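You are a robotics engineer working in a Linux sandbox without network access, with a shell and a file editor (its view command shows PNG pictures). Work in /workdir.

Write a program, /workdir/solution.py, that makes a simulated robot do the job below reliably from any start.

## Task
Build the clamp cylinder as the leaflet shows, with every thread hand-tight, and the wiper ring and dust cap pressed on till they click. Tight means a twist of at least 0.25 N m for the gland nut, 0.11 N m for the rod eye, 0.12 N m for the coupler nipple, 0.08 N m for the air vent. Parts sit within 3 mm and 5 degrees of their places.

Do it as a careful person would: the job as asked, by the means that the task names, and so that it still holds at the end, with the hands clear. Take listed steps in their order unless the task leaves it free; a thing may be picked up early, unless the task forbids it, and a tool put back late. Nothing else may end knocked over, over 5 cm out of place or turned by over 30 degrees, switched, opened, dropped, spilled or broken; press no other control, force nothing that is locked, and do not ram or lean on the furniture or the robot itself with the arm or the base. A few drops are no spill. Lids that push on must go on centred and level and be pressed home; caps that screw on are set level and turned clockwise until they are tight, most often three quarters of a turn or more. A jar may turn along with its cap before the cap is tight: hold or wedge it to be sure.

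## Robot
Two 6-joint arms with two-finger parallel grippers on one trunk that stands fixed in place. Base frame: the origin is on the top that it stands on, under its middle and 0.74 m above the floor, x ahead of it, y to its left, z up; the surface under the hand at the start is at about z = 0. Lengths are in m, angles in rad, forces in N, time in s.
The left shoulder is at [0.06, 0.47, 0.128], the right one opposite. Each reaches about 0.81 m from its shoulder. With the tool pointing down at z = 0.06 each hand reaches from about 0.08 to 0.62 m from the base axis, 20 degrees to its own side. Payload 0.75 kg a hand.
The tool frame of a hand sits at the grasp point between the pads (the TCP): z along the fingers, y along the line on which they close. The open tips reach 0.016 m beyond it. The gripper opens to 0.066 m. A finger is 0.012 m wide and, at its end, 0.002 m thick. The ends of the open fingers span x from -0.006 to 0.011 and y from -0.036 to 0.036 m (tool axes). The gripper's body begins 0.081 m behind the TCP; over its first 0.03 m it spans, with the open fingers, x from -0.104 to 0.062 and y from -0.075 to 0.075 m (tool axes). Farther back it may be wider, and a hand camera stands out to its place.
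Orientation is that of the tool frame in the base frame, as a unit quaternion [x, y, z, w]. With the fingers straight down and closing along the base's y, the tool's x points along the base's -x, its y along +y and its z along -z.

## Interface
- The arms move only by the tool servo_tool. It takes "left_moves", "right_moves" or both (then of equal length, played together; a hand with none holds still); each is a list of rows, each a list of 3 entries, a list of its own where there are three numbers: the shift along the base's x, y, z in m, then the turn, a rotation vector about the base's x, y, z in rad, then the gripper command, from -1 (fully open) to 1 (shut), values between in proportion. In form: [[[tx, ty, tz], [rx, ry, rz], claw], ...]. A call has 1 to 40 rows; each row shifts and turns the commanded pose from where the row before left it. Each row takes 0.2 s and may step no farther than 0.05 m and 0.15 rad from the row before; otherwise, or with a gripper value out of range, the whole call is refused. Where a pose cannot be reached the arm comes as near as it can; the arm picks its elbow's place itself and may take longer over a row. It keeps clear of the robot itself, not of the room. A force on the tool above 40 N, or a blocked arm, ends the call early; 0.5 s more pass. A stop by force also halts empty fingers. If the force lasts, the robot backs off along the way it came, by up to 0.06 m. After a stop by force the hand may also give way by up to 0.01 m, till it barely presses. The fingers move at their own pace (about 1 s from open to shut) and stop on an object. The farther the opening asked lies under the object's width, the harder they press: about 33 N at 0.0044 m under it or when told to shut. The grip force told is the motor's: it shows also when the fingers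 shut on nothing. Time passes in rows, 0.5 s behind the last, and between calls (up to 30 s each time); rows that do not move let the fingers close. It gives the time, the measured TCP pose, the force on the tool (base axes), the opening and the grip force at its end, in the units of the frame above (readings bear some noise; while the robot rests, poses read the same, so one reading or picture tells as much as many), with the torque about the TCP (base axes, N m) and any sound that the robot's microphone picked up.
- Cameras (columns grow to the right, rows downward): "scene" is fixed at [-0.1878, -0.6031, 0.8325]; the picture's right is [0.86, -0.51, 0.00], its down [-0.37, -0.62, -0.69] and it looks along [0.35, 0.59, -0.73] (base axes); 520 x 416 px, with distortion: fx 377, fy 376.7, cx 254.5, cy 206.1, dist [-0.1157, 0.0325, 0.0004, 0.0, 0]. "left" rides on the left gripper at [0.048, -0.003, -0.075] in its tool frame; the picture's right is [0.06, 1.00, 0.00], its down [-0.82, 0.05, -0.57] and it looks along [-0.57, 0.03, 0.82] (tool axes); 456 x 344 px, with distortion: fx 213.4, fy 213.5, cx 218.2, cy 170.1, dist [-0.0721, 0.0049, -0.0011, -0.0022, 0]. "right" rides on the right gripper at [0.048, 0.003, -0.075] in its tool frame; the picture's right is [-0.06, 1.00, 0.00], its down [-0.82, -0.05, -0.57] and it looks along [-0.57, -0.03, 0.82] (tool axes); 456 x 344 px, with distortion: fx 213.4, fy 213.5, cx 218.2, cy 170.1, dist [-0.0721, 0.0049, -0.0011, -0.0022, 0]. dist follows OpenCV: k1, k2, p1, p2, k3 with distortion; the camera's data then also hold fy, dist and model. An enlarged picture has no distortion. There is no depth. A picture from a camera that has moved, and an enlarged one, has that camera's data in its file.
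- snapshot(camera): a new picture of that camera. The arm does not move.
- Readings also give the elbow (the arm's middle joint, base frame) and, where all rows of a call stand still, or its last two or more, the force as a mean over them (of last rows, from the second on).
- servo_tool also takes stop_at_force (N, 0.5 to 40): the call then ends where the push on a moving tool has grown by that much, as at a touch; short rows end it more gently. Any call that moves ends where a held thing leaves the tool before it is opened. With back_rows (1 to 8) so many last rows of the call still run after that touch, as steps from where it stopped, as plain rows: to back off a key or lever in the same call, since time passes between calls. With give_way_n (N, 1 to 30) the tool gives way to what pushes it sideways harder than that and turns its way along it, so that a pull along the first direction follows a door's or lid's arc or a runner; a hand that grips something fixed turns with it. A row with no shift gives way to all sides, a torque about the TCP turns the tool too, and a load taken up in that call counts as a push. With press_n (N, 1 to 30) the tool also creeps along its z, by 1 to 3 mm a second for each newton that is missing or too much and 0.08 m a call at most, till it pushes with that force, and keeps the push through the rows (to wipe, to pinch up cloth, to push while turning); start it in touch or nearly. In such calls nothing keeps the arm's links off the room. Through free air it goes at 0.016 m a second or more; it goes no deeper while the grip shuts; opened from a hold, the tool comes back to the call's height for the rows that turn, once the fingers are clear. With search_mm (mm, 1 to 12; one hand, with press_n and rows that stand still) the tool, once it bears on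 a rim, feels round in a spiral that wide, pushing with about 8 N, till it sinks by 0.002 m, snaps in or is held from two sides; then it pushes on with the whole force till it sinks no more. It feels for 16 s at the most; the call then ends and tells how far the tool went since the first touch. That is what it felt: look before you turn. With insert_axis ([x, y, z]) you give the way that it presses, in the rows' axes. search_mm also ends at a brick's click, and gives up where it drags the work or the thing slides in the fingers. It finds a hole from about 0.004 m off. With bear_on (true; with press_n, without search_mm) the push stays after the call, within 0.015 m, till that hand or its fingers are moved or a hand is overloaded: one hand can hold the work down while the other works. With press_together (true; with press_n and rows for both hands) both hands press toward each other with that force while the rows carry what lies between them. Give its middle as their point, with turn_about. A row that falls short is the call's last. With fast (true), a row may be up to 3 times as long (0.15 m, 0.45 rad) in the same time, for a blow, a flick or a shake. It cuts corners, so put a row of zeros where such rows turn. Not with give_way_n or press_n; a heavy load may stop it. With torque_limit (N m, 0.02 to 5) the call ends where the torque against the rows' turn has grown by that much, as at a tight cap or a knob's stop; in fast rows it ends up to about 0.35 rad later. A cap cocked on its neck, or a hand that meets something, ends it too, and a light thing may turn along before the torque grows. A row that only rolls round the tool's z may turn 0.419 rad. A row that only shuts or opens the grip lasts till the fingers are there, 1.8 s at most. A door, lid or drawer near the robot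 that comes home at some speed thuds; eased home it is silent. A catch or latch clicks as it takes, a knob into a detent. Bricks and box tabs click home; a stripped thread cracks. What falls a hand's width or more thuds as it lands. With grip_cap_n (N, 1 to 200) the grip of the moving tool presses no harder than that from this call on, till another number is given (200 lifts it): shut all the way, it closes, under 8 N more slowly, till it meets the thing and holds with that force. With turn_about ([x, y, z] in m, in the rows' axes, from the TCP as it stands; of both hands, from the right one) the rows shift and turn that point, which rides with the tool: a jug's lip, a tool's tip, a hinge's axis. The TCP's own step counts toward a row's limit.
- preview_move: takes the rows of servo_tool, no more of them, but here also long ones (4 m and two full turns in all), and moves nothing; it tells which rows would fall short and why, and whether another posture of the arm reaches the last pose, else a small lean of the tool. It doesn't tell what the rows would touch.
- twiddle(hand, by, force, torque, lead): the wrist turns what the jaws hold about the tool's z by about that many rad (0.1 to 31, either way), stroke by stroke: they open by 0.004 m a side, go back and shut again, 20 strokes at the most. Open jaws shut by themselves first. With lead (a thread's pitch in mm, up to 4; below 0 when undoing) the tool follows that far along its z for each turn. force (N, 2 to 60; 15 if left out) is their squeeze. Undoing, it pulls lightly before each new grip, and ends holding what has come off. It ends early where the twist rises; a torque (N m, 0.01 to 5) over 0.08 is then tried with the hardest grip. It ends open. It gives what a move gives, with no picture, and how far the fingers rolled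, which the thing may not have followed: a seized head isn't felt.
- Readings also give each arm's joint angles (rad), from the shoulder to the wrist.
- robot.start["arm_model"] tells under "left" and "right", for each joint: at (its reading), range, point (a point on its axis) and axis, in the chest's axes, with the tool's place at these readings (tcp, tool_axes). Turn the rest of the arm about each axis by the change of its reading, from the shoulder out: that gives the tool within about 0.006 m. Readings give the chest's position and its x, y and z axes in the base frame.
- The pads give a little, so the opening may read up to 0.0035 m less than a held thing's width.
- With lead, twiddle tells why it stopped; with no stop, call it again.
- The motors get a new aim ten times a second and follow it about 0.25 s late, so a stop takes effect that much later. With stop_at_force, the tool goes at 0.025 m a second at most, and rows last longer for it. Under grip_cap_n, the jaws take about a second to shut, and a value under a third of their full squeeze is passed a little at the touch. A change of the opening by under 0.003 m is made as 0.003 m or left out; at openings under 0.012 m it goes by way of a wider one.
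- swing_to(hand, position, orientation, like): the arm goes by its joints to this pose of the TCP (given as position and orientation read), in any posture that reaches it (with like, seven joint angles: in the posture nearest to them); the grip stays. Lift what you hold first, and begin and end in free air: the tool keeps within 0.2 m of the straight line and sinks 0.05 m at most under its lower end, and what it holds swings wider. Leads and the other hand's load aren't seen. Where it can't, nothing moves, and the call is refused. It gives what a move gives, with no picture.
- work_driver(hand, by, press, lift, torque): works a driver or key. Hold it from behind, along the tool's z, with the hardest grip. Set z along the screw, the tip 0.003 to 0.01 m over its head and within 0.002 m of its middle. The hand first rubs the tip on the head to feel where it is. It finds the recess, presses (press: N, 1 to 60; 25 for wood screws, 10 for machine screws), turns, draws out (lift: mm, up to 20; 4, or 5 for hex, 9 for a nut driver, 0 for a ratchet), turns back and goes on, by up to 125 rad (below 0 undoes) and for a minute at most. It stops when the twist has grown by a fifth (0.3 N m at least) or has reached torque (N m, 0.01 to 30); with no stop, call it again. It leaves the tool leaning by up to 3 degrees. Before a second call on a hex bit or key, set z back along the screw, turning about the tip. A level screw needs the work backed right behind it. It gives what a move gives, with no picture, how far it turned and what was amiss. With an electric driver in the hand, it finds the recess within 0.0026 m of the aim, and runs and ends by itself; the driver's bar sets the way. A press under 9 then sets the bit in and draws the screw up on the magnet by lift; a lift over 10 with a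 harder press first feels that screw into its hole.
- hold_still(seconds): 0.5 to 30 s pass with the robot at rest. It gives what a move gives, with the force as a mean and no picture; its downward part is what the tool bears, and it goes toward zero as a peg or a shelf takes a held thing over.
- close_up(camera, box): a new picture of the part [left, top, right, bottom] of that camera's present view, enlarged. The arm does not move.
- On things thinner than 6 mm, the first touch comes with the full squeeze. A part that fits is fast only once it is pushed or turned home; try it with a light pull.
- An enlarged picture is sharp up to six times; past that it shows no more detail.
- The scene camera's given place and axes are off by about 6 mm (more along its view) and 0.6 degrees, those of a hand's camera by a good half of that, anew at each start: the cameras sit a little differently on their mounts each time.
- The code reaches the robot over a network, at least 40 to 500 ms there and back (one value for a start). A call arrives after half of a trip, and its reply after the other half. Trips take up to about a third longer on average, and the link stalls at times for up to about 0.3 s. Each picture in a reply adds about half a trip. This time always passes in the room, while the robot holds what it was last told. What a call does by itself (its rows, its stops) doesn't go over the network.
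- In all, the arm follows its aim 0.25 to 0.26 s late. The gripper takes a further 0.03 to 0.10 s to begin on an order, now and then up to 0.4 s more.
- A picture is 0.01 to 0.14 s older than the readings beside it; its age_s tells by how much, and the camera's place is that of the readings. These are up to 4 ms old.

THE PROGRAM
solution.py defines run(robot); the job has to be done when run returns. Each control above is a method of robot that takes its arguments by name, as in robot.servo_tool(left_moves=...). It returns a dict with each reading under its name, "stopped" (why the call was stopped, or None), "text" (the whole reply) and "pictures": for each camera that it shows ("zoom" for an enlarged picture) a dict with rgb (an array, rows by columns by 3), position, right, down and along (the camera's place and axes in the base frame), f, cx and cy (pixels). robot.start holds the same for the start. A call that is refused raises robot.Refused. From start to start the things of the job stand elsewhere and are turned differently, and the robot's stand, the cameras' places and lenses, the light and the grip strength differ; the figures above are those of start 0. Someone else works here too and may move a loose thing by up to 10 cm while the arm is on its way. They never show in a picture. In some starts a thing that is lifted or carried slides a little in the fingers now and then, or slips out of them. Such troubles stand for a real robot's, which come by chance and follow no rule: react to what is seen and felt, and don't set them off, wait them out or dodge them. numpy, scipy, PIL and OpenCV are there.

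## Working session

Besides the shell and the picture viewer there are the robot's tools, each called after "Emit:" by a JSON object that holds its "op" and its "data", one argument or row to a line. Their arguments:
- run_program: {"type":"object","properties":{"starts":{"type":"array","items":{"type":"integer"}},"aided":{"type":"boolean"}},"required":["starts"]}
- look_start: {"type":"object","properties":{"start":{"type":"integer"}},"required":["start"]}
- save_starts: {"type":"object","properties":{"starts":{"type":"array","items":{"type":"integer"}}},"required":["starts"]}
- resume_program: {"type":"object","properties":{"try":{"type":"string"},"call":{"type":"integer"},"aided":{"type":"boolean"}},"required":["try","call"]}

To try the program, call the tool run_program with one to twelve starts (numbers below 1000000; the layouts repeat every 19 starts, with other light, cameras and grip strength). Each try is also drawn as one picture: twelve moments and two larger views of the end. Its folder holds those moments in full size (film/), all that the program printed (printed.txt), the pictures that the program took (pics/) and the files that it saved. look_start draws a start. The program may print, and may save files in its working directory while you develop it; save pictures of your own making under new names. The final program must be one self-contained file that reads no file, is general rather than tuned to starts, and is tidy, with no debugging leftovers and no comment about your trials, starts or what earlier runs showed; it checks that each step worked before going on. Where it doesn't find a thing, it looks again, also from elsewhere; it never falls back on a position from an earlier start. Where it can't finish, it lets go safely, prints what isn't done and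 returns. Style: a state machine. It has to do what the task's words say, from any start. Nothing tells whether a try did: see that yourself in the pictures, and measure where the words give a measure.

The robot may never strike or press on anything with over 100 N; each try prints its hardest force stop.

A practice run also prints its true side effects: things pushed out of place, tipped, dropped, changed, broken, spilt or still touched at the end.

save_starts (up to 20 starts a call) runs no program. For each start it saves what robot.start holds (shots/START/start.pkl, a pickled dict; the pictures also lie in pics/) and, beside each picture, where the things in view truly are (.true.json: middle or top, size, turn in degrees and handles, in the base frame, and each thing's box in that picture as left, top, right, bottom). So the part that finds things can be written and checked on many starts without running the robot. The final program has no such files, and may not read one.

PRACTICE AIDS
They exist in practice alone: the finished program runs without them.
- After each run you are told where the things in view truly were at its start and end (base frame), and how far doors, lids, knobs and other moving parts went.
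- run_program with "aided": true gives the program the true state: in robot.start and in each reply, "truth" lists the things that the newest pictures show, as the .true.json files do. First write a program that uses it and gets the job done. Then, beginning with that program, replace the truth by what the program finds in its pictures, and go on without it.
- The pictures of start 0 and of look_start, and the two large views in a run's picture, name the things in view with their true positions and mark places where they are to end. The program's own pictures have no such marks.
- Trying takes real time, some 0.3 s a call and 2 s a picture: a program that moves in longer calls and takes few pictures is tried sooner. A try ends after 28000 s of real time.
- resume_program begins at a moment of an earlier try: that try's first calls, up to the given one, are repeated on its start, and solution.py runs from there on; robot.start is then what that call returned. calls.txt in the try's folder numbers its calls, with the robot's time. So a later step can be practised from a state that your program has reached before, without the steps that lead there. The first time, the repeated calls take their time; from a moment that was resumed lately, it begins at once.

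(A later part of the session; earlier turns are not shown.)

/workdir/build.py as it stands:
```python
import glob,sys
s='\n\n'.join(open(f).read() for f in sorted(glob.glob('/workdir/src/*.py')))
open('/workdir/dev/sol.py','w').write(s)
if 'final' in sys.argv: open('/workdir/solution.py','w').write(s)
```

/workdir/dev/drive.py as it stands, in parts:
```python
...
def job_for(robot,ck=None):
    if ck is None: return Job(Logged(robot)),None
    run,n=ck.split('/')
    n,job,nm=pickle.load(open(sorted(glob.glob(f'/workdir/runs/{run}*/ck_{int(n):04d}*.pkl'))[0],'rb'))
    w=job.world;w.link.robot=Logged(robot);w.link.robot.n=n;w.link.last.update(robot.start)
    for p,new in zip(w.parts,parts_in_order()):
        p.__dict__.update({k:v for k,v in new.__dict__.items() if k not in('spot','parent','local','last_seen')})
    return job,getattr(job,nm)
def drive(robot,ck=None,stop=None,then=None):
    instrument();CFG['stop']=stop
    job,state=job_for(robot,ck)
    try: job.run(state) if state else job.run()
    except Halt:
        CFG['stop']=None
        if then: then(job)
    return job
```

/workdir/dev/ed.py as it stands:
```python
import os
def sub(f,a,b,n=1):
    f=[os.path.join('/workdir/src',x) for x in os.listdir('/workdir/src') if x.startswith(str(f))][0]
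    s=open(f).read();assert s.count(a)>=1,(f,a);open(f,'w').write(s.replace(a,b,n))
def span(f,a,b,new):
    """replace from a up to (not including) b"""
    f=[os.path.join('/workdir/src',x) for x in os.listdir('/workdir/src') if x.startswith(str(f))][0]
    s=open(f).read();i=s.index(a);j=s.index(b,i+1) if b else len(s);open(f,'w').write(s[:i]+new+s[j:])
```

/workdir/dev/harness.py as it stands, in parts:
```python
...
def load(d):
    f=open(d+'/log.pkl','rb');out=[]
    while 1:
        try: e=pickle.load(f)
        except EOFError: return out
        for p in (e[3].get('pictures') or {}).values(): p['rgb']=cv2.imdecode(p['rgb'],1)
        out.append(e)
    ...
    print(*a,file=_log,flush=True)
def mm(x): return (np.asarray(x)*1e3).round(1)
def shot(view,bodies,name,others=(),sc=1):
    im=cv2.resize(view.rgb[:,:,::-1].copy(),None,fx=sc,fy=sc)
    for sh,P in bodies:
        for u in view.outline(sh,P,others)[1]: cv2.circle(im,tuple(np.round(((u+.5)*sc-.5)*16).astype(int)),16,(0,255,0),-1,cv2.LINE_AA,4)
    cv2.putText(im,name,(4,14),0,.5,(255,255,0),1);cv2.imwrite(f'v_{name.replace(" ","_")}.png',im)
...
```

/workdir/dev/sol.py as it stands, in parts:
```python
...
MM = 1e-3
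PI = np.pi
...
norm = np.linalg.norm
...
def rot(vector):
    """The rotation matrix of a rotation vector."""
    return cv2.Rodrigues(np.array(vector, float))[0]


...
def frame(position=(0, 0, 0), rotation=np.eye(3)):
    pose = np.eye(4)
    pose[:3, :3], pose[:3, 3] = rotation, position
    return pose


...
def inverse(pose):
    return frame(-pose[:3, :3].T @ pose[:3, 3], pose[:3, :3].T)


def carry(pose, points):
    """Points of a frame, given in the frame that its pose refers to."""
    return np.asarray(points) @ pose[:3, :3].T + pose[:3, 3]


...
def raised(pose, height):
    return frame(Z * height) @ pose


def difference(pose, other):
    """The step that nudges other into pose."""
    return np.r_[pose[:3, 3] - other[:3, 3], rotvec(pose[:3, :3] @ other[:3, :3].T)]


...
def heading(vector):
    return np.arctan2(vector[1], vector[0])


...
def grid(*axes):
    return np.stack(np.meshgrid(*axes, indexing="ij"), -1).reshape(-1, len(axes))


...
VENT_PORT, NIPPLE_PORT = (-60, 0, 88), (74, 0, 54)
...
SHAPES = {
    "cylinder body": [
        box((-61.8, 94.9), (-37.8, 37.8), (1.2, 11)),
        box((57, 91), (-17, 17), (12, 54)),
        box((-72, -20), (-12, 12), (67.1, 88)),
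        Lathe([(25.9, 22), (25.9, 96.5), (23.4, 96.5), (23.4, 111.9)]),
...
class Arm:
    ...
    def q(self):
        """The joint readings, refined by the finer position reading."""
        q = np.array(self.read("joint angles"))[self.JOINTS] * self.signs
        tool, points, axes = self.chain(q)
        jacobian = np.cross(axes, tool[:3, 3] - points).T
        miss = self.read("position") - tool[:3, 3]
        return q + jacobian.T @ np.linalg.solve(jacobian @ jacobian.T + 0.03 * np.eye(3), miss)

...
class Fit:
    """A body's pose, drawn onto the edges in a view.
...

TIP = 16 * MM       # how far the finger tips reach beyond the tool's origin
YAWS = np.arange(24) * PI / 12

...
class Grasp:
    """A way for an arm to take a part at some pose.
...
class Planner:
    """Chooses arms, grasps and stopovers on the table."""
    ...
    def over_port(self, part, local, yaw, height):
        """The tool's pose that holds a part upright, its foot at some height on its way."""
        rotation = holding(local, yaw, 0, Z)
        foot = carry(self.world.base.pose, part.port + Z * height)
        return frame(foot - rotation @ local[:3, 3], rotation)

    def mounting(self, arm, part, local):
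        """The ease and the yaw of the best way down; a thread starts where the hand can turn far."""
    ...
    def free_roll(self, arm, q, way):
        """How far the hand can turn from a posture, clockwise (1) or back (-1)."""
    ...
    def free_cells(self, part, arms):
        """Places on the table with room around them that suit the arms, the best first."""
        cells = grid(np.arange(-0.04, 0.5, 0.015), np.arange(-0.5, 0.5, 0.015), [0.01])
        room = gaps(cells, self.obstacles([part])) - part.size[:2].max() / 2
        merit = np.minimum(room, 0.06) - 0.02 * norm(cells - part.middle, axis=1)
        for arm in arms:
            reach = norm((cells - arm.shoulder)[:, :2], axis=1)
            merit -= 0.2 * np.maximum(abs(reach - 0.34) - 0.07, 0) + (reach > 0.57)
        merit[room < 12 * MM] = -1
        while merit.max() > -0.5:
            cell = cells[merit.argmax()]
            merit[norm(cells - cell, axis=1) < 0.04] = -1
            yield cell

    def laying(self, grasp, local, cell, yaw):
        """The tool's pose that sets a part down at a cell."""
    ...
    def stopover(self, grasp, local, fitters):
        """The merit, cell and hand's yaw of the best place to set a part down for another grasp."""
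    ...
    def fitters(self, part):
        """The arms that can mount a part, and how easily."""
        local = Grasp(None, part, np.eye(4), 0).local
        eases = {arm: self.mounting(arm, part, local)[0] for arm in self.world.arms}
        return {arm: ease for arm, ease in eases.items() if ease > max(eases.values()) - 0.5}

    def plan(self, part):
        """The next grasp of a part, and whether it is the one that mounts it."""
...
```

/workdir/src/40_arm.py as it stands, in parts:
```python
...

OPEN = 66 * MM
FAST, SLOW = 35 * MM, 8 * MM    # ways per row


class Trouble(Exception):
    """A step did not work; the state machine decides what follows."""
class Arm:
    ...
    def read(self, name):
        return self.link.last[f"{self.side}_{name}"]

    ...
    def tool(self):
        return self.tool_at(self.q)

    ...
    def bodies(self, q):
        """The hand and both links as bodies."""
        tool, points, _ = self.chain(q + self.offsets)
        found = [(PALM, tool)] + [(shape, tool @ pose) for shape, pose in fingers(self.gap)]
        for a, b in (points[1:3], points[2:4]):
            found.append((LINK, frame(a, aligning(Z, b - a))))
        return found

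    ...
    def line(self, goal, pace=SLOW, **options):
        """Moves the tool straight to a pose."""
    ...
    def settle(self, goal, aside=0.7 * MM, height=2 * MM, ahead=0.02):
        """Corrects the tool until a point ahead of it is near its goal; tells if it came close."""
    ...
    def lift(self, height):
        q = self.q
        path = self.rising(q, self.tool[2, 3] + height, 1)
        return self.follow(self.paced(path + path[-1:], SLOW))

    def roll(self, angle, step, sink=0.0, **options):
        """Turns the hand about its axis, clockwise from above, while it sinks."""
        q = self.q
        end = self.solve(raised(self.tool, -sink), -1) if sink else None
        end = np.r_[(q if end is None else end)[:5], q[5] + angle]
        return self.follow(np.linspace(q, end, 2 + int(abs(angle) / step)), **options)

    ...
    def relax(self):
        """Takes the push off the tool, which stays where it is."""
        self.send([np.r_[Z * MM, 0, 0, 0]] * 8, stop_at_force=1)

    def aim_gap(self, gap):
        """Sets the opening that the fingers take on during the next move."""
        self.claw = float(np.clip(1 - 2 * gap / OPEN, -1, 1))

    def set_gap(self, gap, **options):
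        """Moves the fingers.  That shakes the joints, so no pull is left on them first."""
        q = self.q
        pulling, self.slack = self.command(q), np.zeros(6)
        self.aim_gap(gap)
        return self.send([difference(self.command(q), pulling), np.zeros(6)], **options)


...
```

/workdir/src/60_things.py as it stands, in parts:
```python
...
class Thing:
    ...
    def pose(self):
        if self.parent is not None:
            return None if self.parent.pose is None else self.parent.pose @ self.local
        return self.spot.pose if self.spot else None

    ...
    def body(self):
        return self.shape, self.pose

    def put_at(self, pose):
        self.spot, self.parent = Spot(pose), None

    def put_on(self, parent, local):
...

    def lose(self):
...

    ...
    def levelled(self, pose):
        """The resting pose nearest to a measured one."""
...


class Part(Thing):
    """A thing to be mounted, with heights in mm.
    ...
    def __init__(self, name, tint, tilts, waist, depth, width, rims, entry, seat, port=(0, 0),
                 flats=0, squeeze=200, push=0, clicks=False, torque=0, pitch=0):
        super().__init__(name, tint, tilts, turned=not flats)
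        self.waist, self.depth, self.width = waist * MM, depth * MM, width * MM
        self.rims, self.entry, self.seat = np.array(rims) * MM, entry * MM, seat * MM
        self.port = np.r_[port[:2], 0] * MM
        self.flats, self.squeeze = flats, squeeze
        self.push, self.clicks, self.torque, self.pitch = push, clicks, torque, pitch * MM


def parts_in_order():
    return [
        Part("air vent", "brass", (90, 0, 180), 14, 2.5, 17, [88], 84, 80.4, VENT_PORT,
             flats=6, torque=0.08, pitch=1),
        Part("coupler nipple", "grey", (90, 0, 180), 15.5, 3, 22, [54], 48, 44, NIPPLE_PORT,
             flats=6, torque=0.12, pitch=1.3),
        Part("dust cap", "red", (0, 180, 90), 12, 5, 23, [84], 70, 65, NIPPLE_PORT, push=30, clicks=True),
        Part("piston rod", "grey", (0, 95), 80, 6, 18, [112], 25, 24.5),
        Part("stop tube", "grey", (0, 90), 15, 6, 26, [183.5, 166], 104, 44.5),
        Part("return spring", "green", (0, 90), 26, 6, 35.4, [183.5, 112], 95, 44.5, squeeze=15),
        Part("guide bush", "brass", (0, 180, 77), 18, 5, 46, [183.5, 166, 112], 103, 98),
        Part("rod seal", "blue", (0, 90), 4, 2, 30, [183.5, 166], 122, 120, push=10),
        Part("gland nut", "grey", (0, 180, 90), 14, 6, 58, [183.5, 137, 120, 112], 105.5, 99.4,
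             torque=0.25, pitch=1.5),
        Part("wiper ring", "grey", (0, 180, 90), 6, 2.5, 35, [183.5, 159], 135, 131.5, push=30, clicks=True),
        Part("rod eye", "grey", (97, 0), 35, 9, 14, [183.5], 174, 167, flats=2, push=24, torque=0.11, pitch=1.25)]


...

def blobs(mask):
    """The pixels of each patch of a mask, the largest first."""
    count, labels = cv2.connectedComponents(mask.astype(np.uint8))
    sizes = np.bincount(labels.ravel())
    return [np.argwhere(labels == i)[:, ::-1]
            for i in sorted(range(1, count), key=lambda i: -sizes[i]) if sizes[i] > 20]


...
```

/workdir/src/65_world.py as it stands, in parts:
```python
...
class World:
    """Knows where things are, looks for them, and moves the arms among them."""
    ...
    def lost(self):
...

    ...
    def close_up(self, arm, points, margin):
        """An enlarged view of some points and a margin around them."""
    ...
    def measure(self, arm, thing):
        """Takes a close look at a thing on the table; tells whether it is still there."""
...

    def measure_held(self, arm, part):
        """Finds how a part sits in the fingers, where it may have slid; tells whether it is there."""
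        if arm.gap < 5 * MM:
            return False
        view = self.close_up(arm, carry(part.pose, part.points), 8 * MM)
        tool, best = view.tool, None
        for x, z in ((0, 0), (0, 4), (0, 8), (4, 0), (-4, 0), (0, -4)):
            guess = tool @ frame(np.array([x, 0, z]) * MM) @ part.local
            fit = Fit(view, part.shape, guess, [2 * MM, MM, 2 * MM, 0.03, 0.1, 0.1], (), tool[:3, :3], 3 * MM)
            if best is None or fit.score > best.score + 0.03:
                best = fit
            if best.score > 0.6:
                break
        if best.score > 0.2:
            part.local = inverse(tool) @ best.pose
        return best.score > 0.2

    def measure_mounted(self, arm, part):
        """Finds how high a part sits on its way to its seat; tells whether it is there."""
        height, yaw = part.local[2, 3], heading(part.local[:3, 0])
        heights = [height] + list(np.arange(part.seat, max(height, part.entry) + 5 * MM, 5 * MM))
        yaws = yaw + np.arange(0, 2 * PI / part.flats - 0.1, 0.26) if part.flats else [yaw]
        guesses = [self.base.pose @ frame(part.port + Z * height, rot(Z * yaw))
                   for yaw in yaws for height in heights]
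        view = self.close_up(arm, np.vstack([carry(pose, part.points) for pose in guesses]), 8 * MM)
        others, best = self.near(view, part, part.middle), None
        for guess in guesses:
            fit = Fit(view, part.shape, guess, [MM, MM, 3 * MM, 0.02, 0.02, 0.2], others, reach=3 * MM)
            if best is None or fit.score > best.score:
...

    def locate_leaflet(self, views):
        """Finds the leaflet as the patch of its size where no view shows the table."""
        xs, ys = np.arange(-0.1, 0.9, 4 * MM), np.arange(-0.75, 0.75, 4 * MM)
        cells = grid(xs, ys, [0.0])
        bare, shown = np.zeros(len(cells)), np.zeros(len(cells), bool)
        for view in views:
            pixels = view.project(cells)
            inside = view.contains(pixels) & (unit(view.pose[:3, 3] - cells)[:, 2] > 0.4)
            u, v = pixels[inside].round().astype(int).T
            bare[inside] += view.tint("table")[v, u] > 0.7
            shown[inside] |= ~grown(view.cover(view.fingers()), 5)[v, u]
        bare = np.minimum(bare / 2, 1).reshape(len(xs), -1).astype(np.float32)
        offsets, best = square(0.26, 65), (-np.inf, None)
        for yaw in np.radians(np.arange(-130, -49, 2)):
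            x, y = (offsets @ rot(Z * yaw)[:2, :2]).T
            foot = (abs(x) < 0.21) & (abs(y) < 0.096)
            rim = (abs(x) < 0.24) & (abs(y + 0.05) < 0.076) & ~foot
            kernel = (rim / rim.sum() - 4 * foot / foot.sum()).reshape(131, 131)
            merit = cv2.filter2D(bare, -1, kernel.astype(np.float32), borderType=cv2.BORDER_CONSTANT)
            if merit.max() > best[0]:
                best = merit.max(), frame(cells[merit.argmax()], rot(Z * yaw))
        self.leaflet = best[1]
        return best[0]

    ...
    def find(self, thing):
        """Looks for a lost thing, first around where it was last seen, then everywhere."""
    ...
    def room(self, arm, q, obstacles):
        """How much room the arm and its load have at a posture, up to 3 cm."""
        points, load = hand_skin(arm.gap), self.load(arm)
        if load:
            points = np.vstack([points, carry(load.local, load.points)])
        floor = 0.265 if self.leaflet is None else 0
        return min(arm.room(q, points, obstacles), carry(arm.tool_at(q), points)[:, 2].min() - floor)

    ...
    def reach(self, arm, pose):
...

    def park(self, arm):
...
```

View /tmp/a.png

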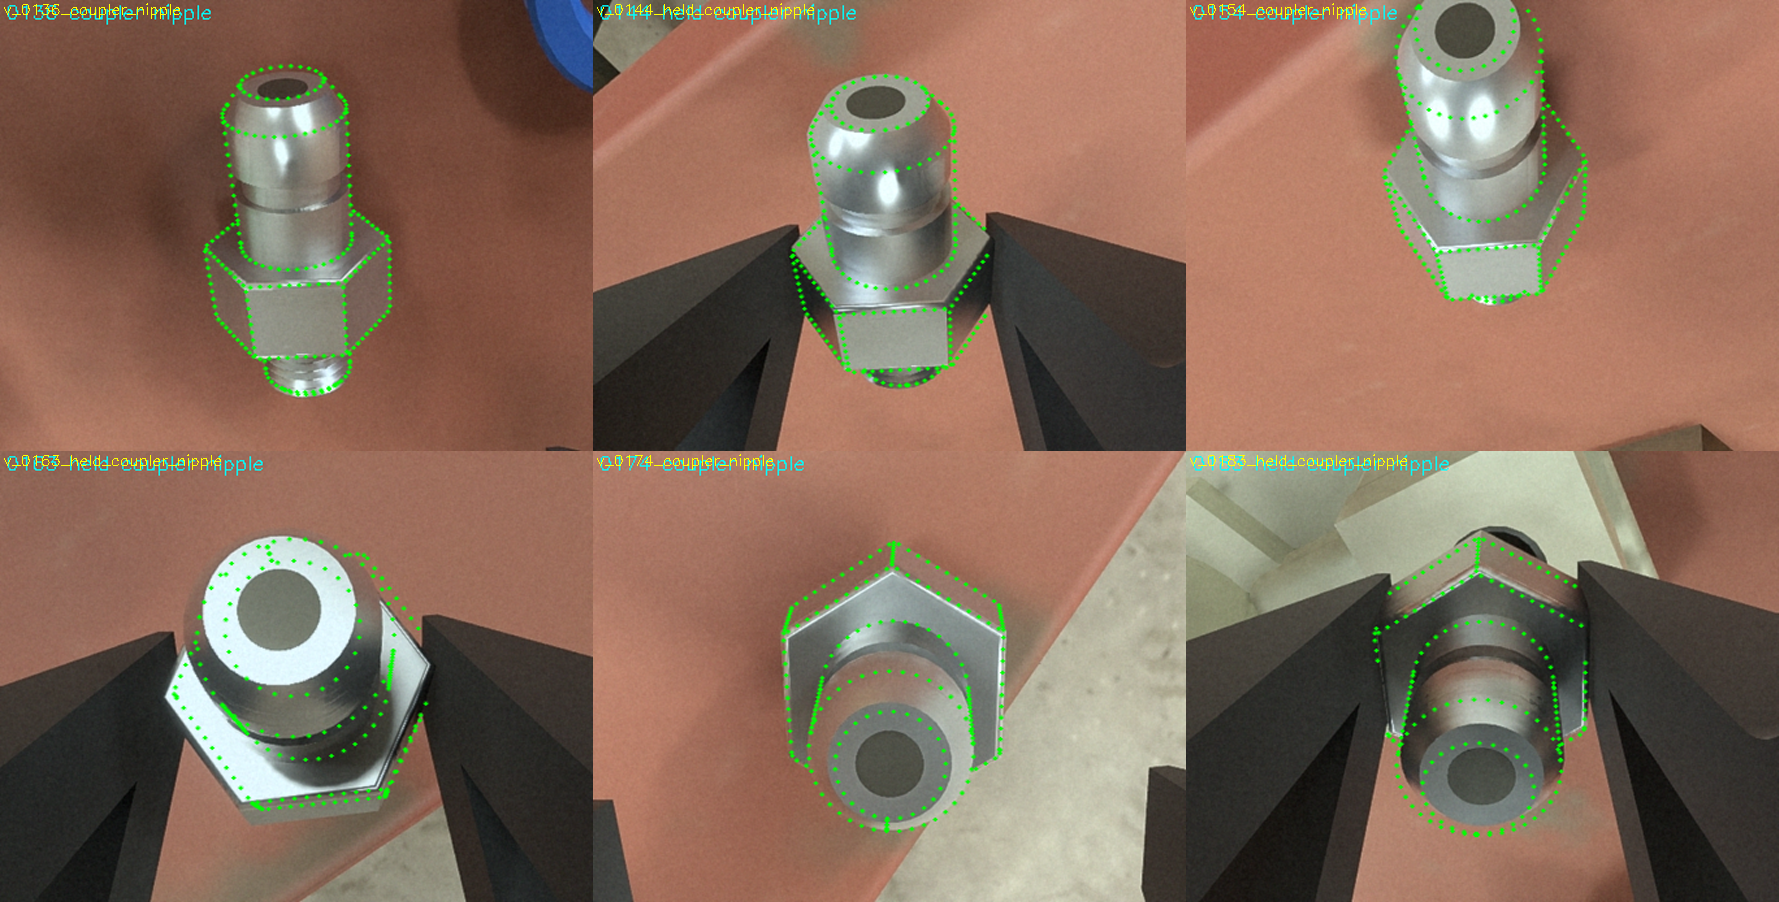

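```bash
cd /workdir && cat > /tmp/e1.py <<'EOF'
import sys;sys.path.insert(0,'/workdir/dev')
from ed import *
# things
sub(60,'Part("piston rod", "grey", (0, 95), 80, 6, 18, [112], 25, 24.5)','Part("piston rod", "grey", (0, 95), 96, 6, 18, [112], 25, 24.5)')
sub(60,'[88], 84, 80.4, VENT_PORT,\n             flats=6, torque=0.08, pitch=1)','[88], 84, 80.4, VENT_PORT,\n             flats=6, torque=0.08, pitch=0.8)')
sub(60,'[54], 48, 44, NIPPLE_PORT','[54], 48, 43.8, NIPPLE_PORT')
sub(60,'''        self.push, self.clicks, self.torque, self.pitch = push, clicks, torque, pitch * MM
''','''        self.push, self.clicks, self.torque, self.pitch = push, clicks, torque, pitch * MM
        self.sinks = not (push or torque) and entry - seat > 20
''')
# world
span(65,'    def measure_held(','    def locate_leaflet(','''    def measure_held(self, arm, part):
        """Finds how a part sits in the fingers, where it may have slid; tells whether it shows."""
        view = self.close_up(arm, carry(part.pose, part.points), 10 * MM)
        slides = sorted(grid((0, 4, -4), (0, 4, 8, -4), (0, 0.3, -0.3)), key=lambda s: norm(s * [1, 1, 25]))
        guesses = [view.tool @ frame([x * MM, 0, TIP + z * MM], rot(Y * turn)) @ frame(-Z * TIP) @ part.local
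                   for x, z, turn in slides]
        fit = best_fit(view, part.shape, guesses, [2 * MM, MM, 2 * MM, 0.03, 0.1, 0.1],
                       self.near(view, part, part.middle), view.tool[:3, :3])
        if fit.score > 0.25:
            part.local = inverse(view.tool) @ fit.pose
        return fit.score > 0.25

    def measure_mounted(self, arm, part):
        """Finds how high a part sits on its way to its seat; tells whether it shows."""
        self.measure(arm, self.base)
        height, yaw = part.local[2, 3], heading(part.local[:3, 0])
        heights = [height] + list(np.arange(part.seat, max(height, part.entry) + 5 * MM, 4 * MM))
        yaws = yaw + np.arange(0, 2 * PI / part.flats - 0.1, 0.26) if part.flats else [yaw]
        guesses = [self.base.pose @ frame(part.port + Z * height, rot(Z * yaw))
                   for yaw in yaws for height in heights]
        view = self.close_up(arm, np.vstack([carry(pose, part.points) for pose in guesses]), 8 * MM)
        fit = best_fit(view, part.shape, guesses, [MM, MM, 3 * MM, 0.02, 0.02, 0.2],
                       self.near(view, part, part.middle))
        if fit.score > 0.3:
            part.local = inverse(self.base.pose) @ fit.pose
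        return fit.score > 0.3

''')
sub(60,'def blobs(mask):','''def best_fit(view, shape, guesses, spread, others, axes=np.eye(3)):
    """The best fit from any of the guesses, which come with the likeliest first."""
    best = None
    for count, guess in enumerate(guesses):
        fit = Fit(view, shape, guess, spread, others, axes, 3 * MM)
        if best is None or fit.score > best.score + 0.03:
            best = fit
        if best.score > 0.65 - 0.015 * count:
            break
    return best


def blobs(mask):''')
sub(65,'''        floor = 0.265 if self.leaflet is None else 0
''','''        floor = max([0] + [thing.size.max() for thing in self.lost()])
        if self.leaflet is None or self.base.pose is None:
            floor = 0.265
''')
sub(70,'np.arange(-0.04, 0.5, 0.015)','np.arange(-0.01, 0.5, 0.015)')
sub(70,"TIP = 16 * MM       # how far the finger tips reach beyond the tool's origin\n",'')
sub(40,'OPEN = 66 * MM\n',"OPEN = 66 * MM\nTIP = 16 * MM                   # how far the finger tips reach beyond the tool's origin\n")
EOF
python3 /tmp/e1.py
cat > src/80_job.py <<'EOF'
# ---------------------------------------------------------------- the job

class Job:
    """The state machine.  A state is a method that returns the next state."""

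    PATIENCE = 16       # grasps and troubles with one part before giving up

    def __init__(self, robot):
        self.world = World(robot)
        self.planner = Planner(self.world)
        self.todo = list(self.world.parts)
        self.arm, self.grasp, self.yaw = self.world.arms[0], None, 0.0
        self.mounts = False     # whether the present grasp is meant to mount the part
        self.fast = False       # whether the part has clicked or become tight
        self.levels = []        # the part's height each time the hand took it in its place
        self.efforts = 0

    def run(self, state=None):
        state = state or self.survey
        while state and self.efforts < self.PATIENCE + 4:
            try:
                state = state()
            except Trouble as trouble:
                print(f"{state.__name__}: {trouble}")
                self.efforts += 1
                state = self.recover
        print("Not done: " + ", ".join(map(str, self.todo)) if self.todo else "The cylinder is built.")

    @property
    def part(self):
        return self.todo[0]

    @property
    def height(self):
        """How high the foot of the part is above the table."""
        return self.part.pose[2, 3]

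    @property
    def skew(self):
        """How far the rod eye has to turn clockwise to lie along the body; 0 for other parts."""
        angle = heading((inverse(self.world.base.pose) @ self.part.pose)[:3, 0])
        return (angle + 0.05) % PI - 0.05 if self.part.flats == 2 else 0

    # states

    def survey(self):
        self.world.survey()
        for thing in self.world.lost():
            if thing.pose is None:
                self.world.find(thing)
        return self.choose

    def choose(self):
        """Finds the next part and plans how to take it."""
        if not self.todo or self.efforts >= self.PATIENCE:
            return self.stop
        self.efforts += 1
        self.locate(self.world.base)
        self.locate(self.part)
        self.grasp, self.mounts = self.planner.plan(self.part)
        self.arm = self.grasp.arm
        return self.pick

    def pick(self):
        world, arm, part, grasp = self.world, self.arm, self.part, self.grasp
        self.planner.failed.append(grasp.tool)
        arm.aim_gap(grasp.gap)
        world.reach(arm, raised(grasp.tool, grasp.rise))
        self.look_at(part)
        moved = difference(part.pose, grasp.pose)
        if norm(moved[:3]) > 8 * MM or abs(moved[5]) > 0.2:
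            self.planner.failed.pop()
            return self.choose
        self.grasp = Grasp(arm, part, part.pose, grasp.yaw + moved[5], grasp.lean, grasp.turn)
        self.grip(self.grasp)
        self.moved(arm.lift(40 * MM))
        self.look_at_load()
        self.planner.failed.pop()
        return self.insert if self.mounts else self.set_down

    def set_down(self):
        """Puts the part on the table for another grasp, turned if need be."""
        world, planner, arm, part = self.world, self.planner, self.arm, self.part
        _, cell, yaw = planner.stopover(self.grasp, part.local, planner.fitters(part))
        if cell is None:
            raise Trouble(f"no room to set the {part} down")
        world.reach(arm, raised(planner.laying(self.grasp, part.local, cell, yaw), 25 * MM))
        self.look_at_load()
        goal = planner.laying(self.grasp, part.local, cell, yaw)
        self.descend(goal, (12 * MM, 5 * MM))
        arm.settle(raised(goal, 4 * MM), aside=3 * MM)
        for _ in range(5):
            before = arm.tool
            if before[2, 3] < goal[2, 3] - 0.5 * MM:
                break
            self.moved(arm.line(raised(before, -2 * MM)))
            if arm.tool[2, 3] > before[2, 3] - 0.5 * MM and before[2, 3] < goal[2, 3] + 1.5 * MM:
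                break
        part.put_at(part.levelled(part.pose))
        planner.carries += not self.grasp.turn
        arm.set_gap(self.grasp.width + 16 * MM)
        self.moved(arm.lift(Grasp(arm, part, part.pose, yaw, self.grasp.lean - self.grasp.turn).rise))
        self.look_at(part)
        return self.choose

    def insert(self):
        """Brings the part over its place and lowers it past the rims on its way."""
        world, arm, part = self.world, self.arm, self.part
        self.locate(world.base)
        ease, self.yaw = self.planner.mounting(arm, part, part.local)
        if ease == -np.inf:
            return self.set_down
        world.reach(arm, self.aim(part.rims[0] + 12 * MM))
        self.look_at_load()
        self.look_at(world.base)
        for rim in part.rims:
            if self.height > rim + 2 * MM:
                self.lower(rim + 4 * MM)
                arm.settle(self.aim(rim + 4 * MM), ahead=part.local[2, 3])
            if not self.lower(max(rim - 5 * MM, part.entry)) and self.height > rim - 1.5 * MM:
                arm.press(10, search_mm=4)
                arm.relax()
                if self.height > rim - 1.5 * MM:
                    raise Trouble(f"the {part} catches on its way")
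        self.lower(part.entry)
        self.fast, self.levels = False, []
        wobbles = norm(carry(part.local, [0 * Z, Z * part.waist])[:, :2], axis=1).max() > 2.5 * MM
        return self.let_go if part.torque and wobbles else self.fasten

    def fasten(self):
        self.levels.append(self.height)
        if self.part.torque:
            return self.align if self.fast else self.screw
        return self.press if self.part.push or len(self.levels) > 1 else self.let_go

    def press(self):
        """Pushes the part home, harder and harder until it clicks."""
        arm, link = self.arm, self.world.link
        link.heard = ""
        for force in range(10, max(self.part.push, 10) + 5 * len(self.levels), 5):
            arm.press(min(force, 30))
            self.fast |= "snap" in link.heard or "click" in link.heard
            if self.fast:
                break
        arm.relax()
        return self.let_go

    def screw(self):
        """One stroke of the hand: brisk while the seat is far, slow near it, and at last by feel.

        It presses where the thread has yet to catch, and where the rod would turn along.
        """
        arm, part = self.arm, self.part
        end = arm.q[5] + self.planner.free_roll(arm, arm.q, 1) - 0.1
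        near = arm.q[5] + (self.height - part.seat - 0.8 * MM) / part.pitch * 2 * PI
        pressed = part.push or self.height > self.levels[0] - part.pitch
        while arm.q[5] < end - 0.1 and not self.fast:
            brisk = arm.q[5] < near - 0.3
            angle = (min(near, end) if brisk else end) - arm.q[5]
            options = {"press_n": max(3, part.push / (2 if brisk else 1))} if pressed else {}
            sink = 0 if pressed else angle / 2 / PI * part.pitch
            stop = arm.roll(angle, 0.14 if brisk else 0.06, sink, torque_limit=0.08 + part.torque / 2, **options)
            if stop and "torque" not in stop:
                raise Trouble(stop)
            self.fast = bool(stop) and self.tighten(options)
        if pressed:
            arm.relax()
        return self.align if self.fast else self.let_go

    def align(self):
        """Turns the eye, and the rod with it, on until it lies along the body."""
        angle = min(self.skew, self.planner.free_roll(self.arm, self.arm.q, 1))
        if angle > 0.02:
            self.moved(self.arm.roll(angle, 0.1))
        return self.let_go

    def let_go(self):
        arm, part, base = self.arm, self.part, self.world.base
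        part.put_on(base, inverse(base.pose) @ part.pose)
        base.put_at(base.pose)      # a new spot, since it may have slid
        arm.set_gap(part.width + (16 if part.flats else 8) * MM)
        self.moved(arm.lift(25 * MM))
        return self.check

    def check(self):
        """Looks whether the part is home.  If it may not be, the hand first turns back for a new grip."""
        arm, part = self.arm, self.part
        if part.torque and (not self.fast or self.skew > 0.05):
            step = 2 * PI / (part.flats or 60)
            askew = (heading(part.pose[:3, 0]) - heading(-arm.tool[:3, 0])) % step
            self.moved(arm.roll(-askew - (self.planner.free_roll(arm, arm.q, -1) - askew) // step * step, 0.4))
        if not self.world.measure_mounted(arm, part):
            if not part.sinks:
                part.lose()
                raise Trouble(f"the {part} is not in its place")
            part.local = frame(Z * part.seat)
        if self.height > part.seat + 2.5 * MM:
            self.fast = False
        elif self.skew < 0.05 and (self.fast or not (part.torque or part.clicks)):
            self.todo.pop(0)
            self.efforts = self.planner.carries = 0
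            return self.choose
        self.efforts += 0.5 if part.torque else 2
        return self.regrip if self.efforts < self.PATIENCE else self.stop

    def regrip(self):
        """Takes the part anew where it sits."""
        arm, part = self.arm, self.part
        step, yaw = 2 * PI / (part.flats or 60), heading(-arm.tool[:3, 0])
        yaw += (heading(part.pose[:3, 0]) - yaw + step / 2) % step - step / 2
        self.grip(Grasp(arm, part, frame(part.pose[:3, 3], rot(Z * yaw)), yaw))
        return self.fasten

    def recover(self):
        """Frees the hand after a trouble and sees what has become of the part."""
        world, arm = self.world, self.arm
        part = world.load(arm)
        if part and world.base.pose is not None:
            x, y, z = carry(inverse(world.base.pose), part.pose[:3, 3]) - part.port
            if np.hypot(x, y) < 5 * MM and z < (part.rims[0] if arm.gap < 5 * MM else part.entry + 2 * MM):
                return self.let_go
            if np.hypot(x, y) < 15 * MM and arm.gap > 5 * MM:
                self.moved(arm.lift(max(part.rims[0] - z, 0) + 5 * MM))
        if part and arm.gap > 5 * MM:
            self.moved(arm.lift(15 * MM))
            return self.insert if self.mounts and self.efforts % 4 and self.efforts < self.PATIENCE \
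                else self.set_down
        if part:
            part.lose()
        arm.set_gap(arm.gap + 16 * MM * (arm.claw > 0))
        self.moved(arm.lift(30 * MM))
        return self.check if self.todo and self.part.parent is world.base else self.choose

    def stop(self):
        """Takes the hands clear."""
        self.world.park(self.arm)

    # what the states share

    def moved(self, stop):
        if stop:
            raise Trouble(stop)

    def locate(self, thing):
        if thing.pose is None and not self.world.find(thing):
            self.efforts += 3
            raise Trouble(f"the {thing} is nowhere to be seen")

    def look_at(self, thing):
        if not self.world.measure(self.arm, thing):
            thing.lose()
            raise Trouble(f"the {thing} is not where it was")

    def look_at_load(self):
        if self.arm.gap < 5 * MM:
            raise Trouble(f"the {self.part} is not in the fingers")
        if not self.world.measure_held(self.arm, self.part):
            self.mounts = False

    def descend(self, goal, heights):
        """Lowers the hand in stages to some heights above a pose."""
        for height in heights:
            self.moved(self.arm.line(raised(goal, height)))
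            if self.arm.tool[2, 3] > goal[2, 3] + height + 8 * MM:
                raise Trouble("something is in the hand's way")

    def grip(self, grasp):
        arm, part = self.arm, self.part
        above = arm.tool[2, 3] - grasp.tool[2, 3]
        self.descend(grasp.tool, [height for height in (14 * MM, 5 * MM) if height < above])
        if not arm.settle(grasp.tool, aside=1.2 * MM, height=1.2 * MM):
            raise Trouble(f"the hand cannot get at the {part}")
        arm.set_gap(0, grip_cap_n=part.squeeze)
        if abs(arm.gap - grasp.width + 1.5 * MM) > 5 * MM:
            raise Trouble(f"the fingers did not close on the {part}")
        local = inverse(arm.tool) @ part.pose
        part.put_on(arm, frame(-Y * carry(local, Z * part.waist)[1]) @ local)

    def aim(self, height):
        return self.planner.over_port(self.part, self.part.local, self.yaw, height)

    def lower(self, height):
        """Lowers the held part in short stages; tells whether it got that far."""
        stalls = 0
        while self.height > height + 1.2 * MM and stalls < 2:
            before = self.height
            way = min(before - height, 14 * MM)
            self.moved(self.arm.line(self.aim(before - way), 4 * MM))
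            stalls = stalls + 1 if before - self.height < 0.3 * way else 0
        return stalls < 2

    def tighten(self, options):
        """Turns on in small steps; tells whether the twist rose to well over what is asked."""
        arm, enough = self.arm, 0.14 + 1.7 * self.part.torque
        for _ in range(12):
            twist = arm.twist
            self.moved(arm.roll(0.02, 0.1, **options))
            if min(twist + 0.08, arm.twist) > enough:
                return True
        return False


def run(robot):
    Job(robot).run()
EOF
python3 - <<'EOF'
s=open('/workdir/dev/harness.py').read()
s=s.replace("def shot(view,bodies,name,others=(),sc=1):\n","""def shot(view,bodies,name,others=(),sc=1):
    with open('fits.pkl','ab') as f: pickle.dump(dict(name=name,jpg=cv2.imencode('.jpg',view.rgb,[1,97])[1],f=view.f,middle=view.middle,tool=view.tool,cam=view.pose,gap=view.gap,table=view.arm.table_colour,pose=bodies[0][1],others=[(_nm(sh),P) for sh,P in others]),f)
""")
s=s.replace("def mm(x)","""def _nm(sh):
    import sol
    for k,v in sol.SHAPES.items():
        if len(v)==len(sh) and all(abs(a.centre-b.centre).max()<2e-3 and abs(a.radius-b.radius)<2e-3 for a,b in zip(v,sh)): return k
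def mm(x)""")
open('/workdir/dev/harness.py','w').write(s)
s=open('/workdir/dev/drive.py').read()
s=s.replace("    return job,getattr(job,nm)","    for k,v in dict(levels=[],efforts=0).items(): job.__dict__.setdefault(k,v)\n    for t in w.things: t.shape=SHAPES[t.name]\n    return job,getattr(job,nm)")
open('/workdir/dev/drive.py','w').write(s)
EOF
python3 build.py && cat > solution.py <<'EOF'
import sys; sys.path.insert(0,'/workdir/dev')
from drive import *
def run(robot):
    drive(robot,'037_start18/270')
EOF
python3 -c "import sys;sys.path.insert(0,'dev');import drive"; tail -3 runs/037_start18/calls.txt
```

```text
268 499.7 s servo_tool
269 501.5 s servo_tool
270 501.6 s close_up
```

```bash
cd /workdir && python3 - <<'EOF'
s=open('/workdir/dev/drive.py').read()
s=s.replace("def drive(robot,ck=None,stop=None,then=None):","def drive(robot,ck=None,stop=None,then=None,pre=None):").replace("    try: job.run(state)","    if pre: state=pre(job) or state\n    try: job.run(state)")
open('/workdir/dev/drive.py','w').write(s)
EOF
cat > solution.py <<'EOF'
import sys; sys.path.insert(0,'/workdir/dev')
from drive import *
def run(robot):
    drive(robot,'037_start18/270',pre=lambda j:j.world.base.put_at(j.world.base.pose))
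EOF
```

```text
(no output)
```

Emit:
{"op": "resume_program", "data": {
  "try": "037_start18",
  "call": 270
}}

```text
start 18: the program ran to its end; ended at 930 s after 322 calls; force stops 4, the hardest at 54 N; side effects: hc nipple on the floor; picture: runs/038_start18/film.png
truly, at the start (base frame, m): cylinder body middle [0.237, -0.069, 0.056], turned -25.0 degrees; piston rod middle [0.085, 0.034, 0.08], turned 169.0 degrees; stop tube middle [0.286, 0.18, 0.015], turned -157.0 degrees; return spring middle [0.303, 0.082, 0.027], turned 64.0 degrees; guide bush middle [0.219, 0.198, 0.011], turned -122.0 degrees; rod seal middle [0.179, 0.105, 0.004], turned -89.0 degrees; coupler nipple middle [0.232, 0.107, 0.011], turned -32.0 degrees; air vent middle [0.255, -0.388, 0.009], turned 174.0 degrees; dust cap middle [0.338, -0.187, 0.011], turned 115.0 degrees; gland nut middle [0.145, -0.355, 0.02], turned 26.0 degrees; wiper ring middle [0.09, -0.068, 0.006], turned -103.0 degrees; rod eye middle [0.219, -0.215, 0.011], turned 35.0 degrees; leaflet middle [0.483, 0.087, 0.133], turned -80.0 degrees; fitting holder middle [0.1, -0.225, 0.01], turned -90.0 degrees
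truly, at the end (base frame, m): cylinder body middle [0.235, -0.071, 0.056], turned -24.0 degrees; piston rod middle [0.224, -0.066, 0.104], turned -158.0 degrees; guide bush middle [0.224, -0.066, 0.109], turned -154.0 degrees; rod seal middle [0.224, -0.066, 0.124], turned -77.0 degrees; coupler nipple middle [-0.206, -0.531, -0.729], turned -43.0 degrees; air vent middle [0.169, -0.042, 0.096], turned -28.0 degrees; dust cap middle [0.338, -0.186, 0.011], turned 115.0 degrees; gland nut middle [0.145, -0.355, 0.02], turned 26.0 degrees; wiper ring middle [0.09, -0.065, 0.006], turned -105.0 degrees; rod eye middle [0.219, -0.215, 0.011], turned 35.0 degrees; fitting holder middle [0.1, -0.225, 0.01], turned -90.0 degrees
pick: the hand cannot get at the return spring
set_down: stopped in row 5 (left hand): the held thing left the tool; the commanded pose is now the measured one
set_down: stopped in row 16 (left hand): the held thing left the tool; the commanded pose is now the measured one
pick: no free way for the arm
pick: the hand cannot get at the gland nut
pick: the right arm did not get there
pick: the right arm did not get there
pick: the right arm did not get there
pick: something is in the hand's way
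pick: the hand cannot get at the gland nut
pick: the right arm did not get there
Not done: gland nut, wiper ring, rod eye
```

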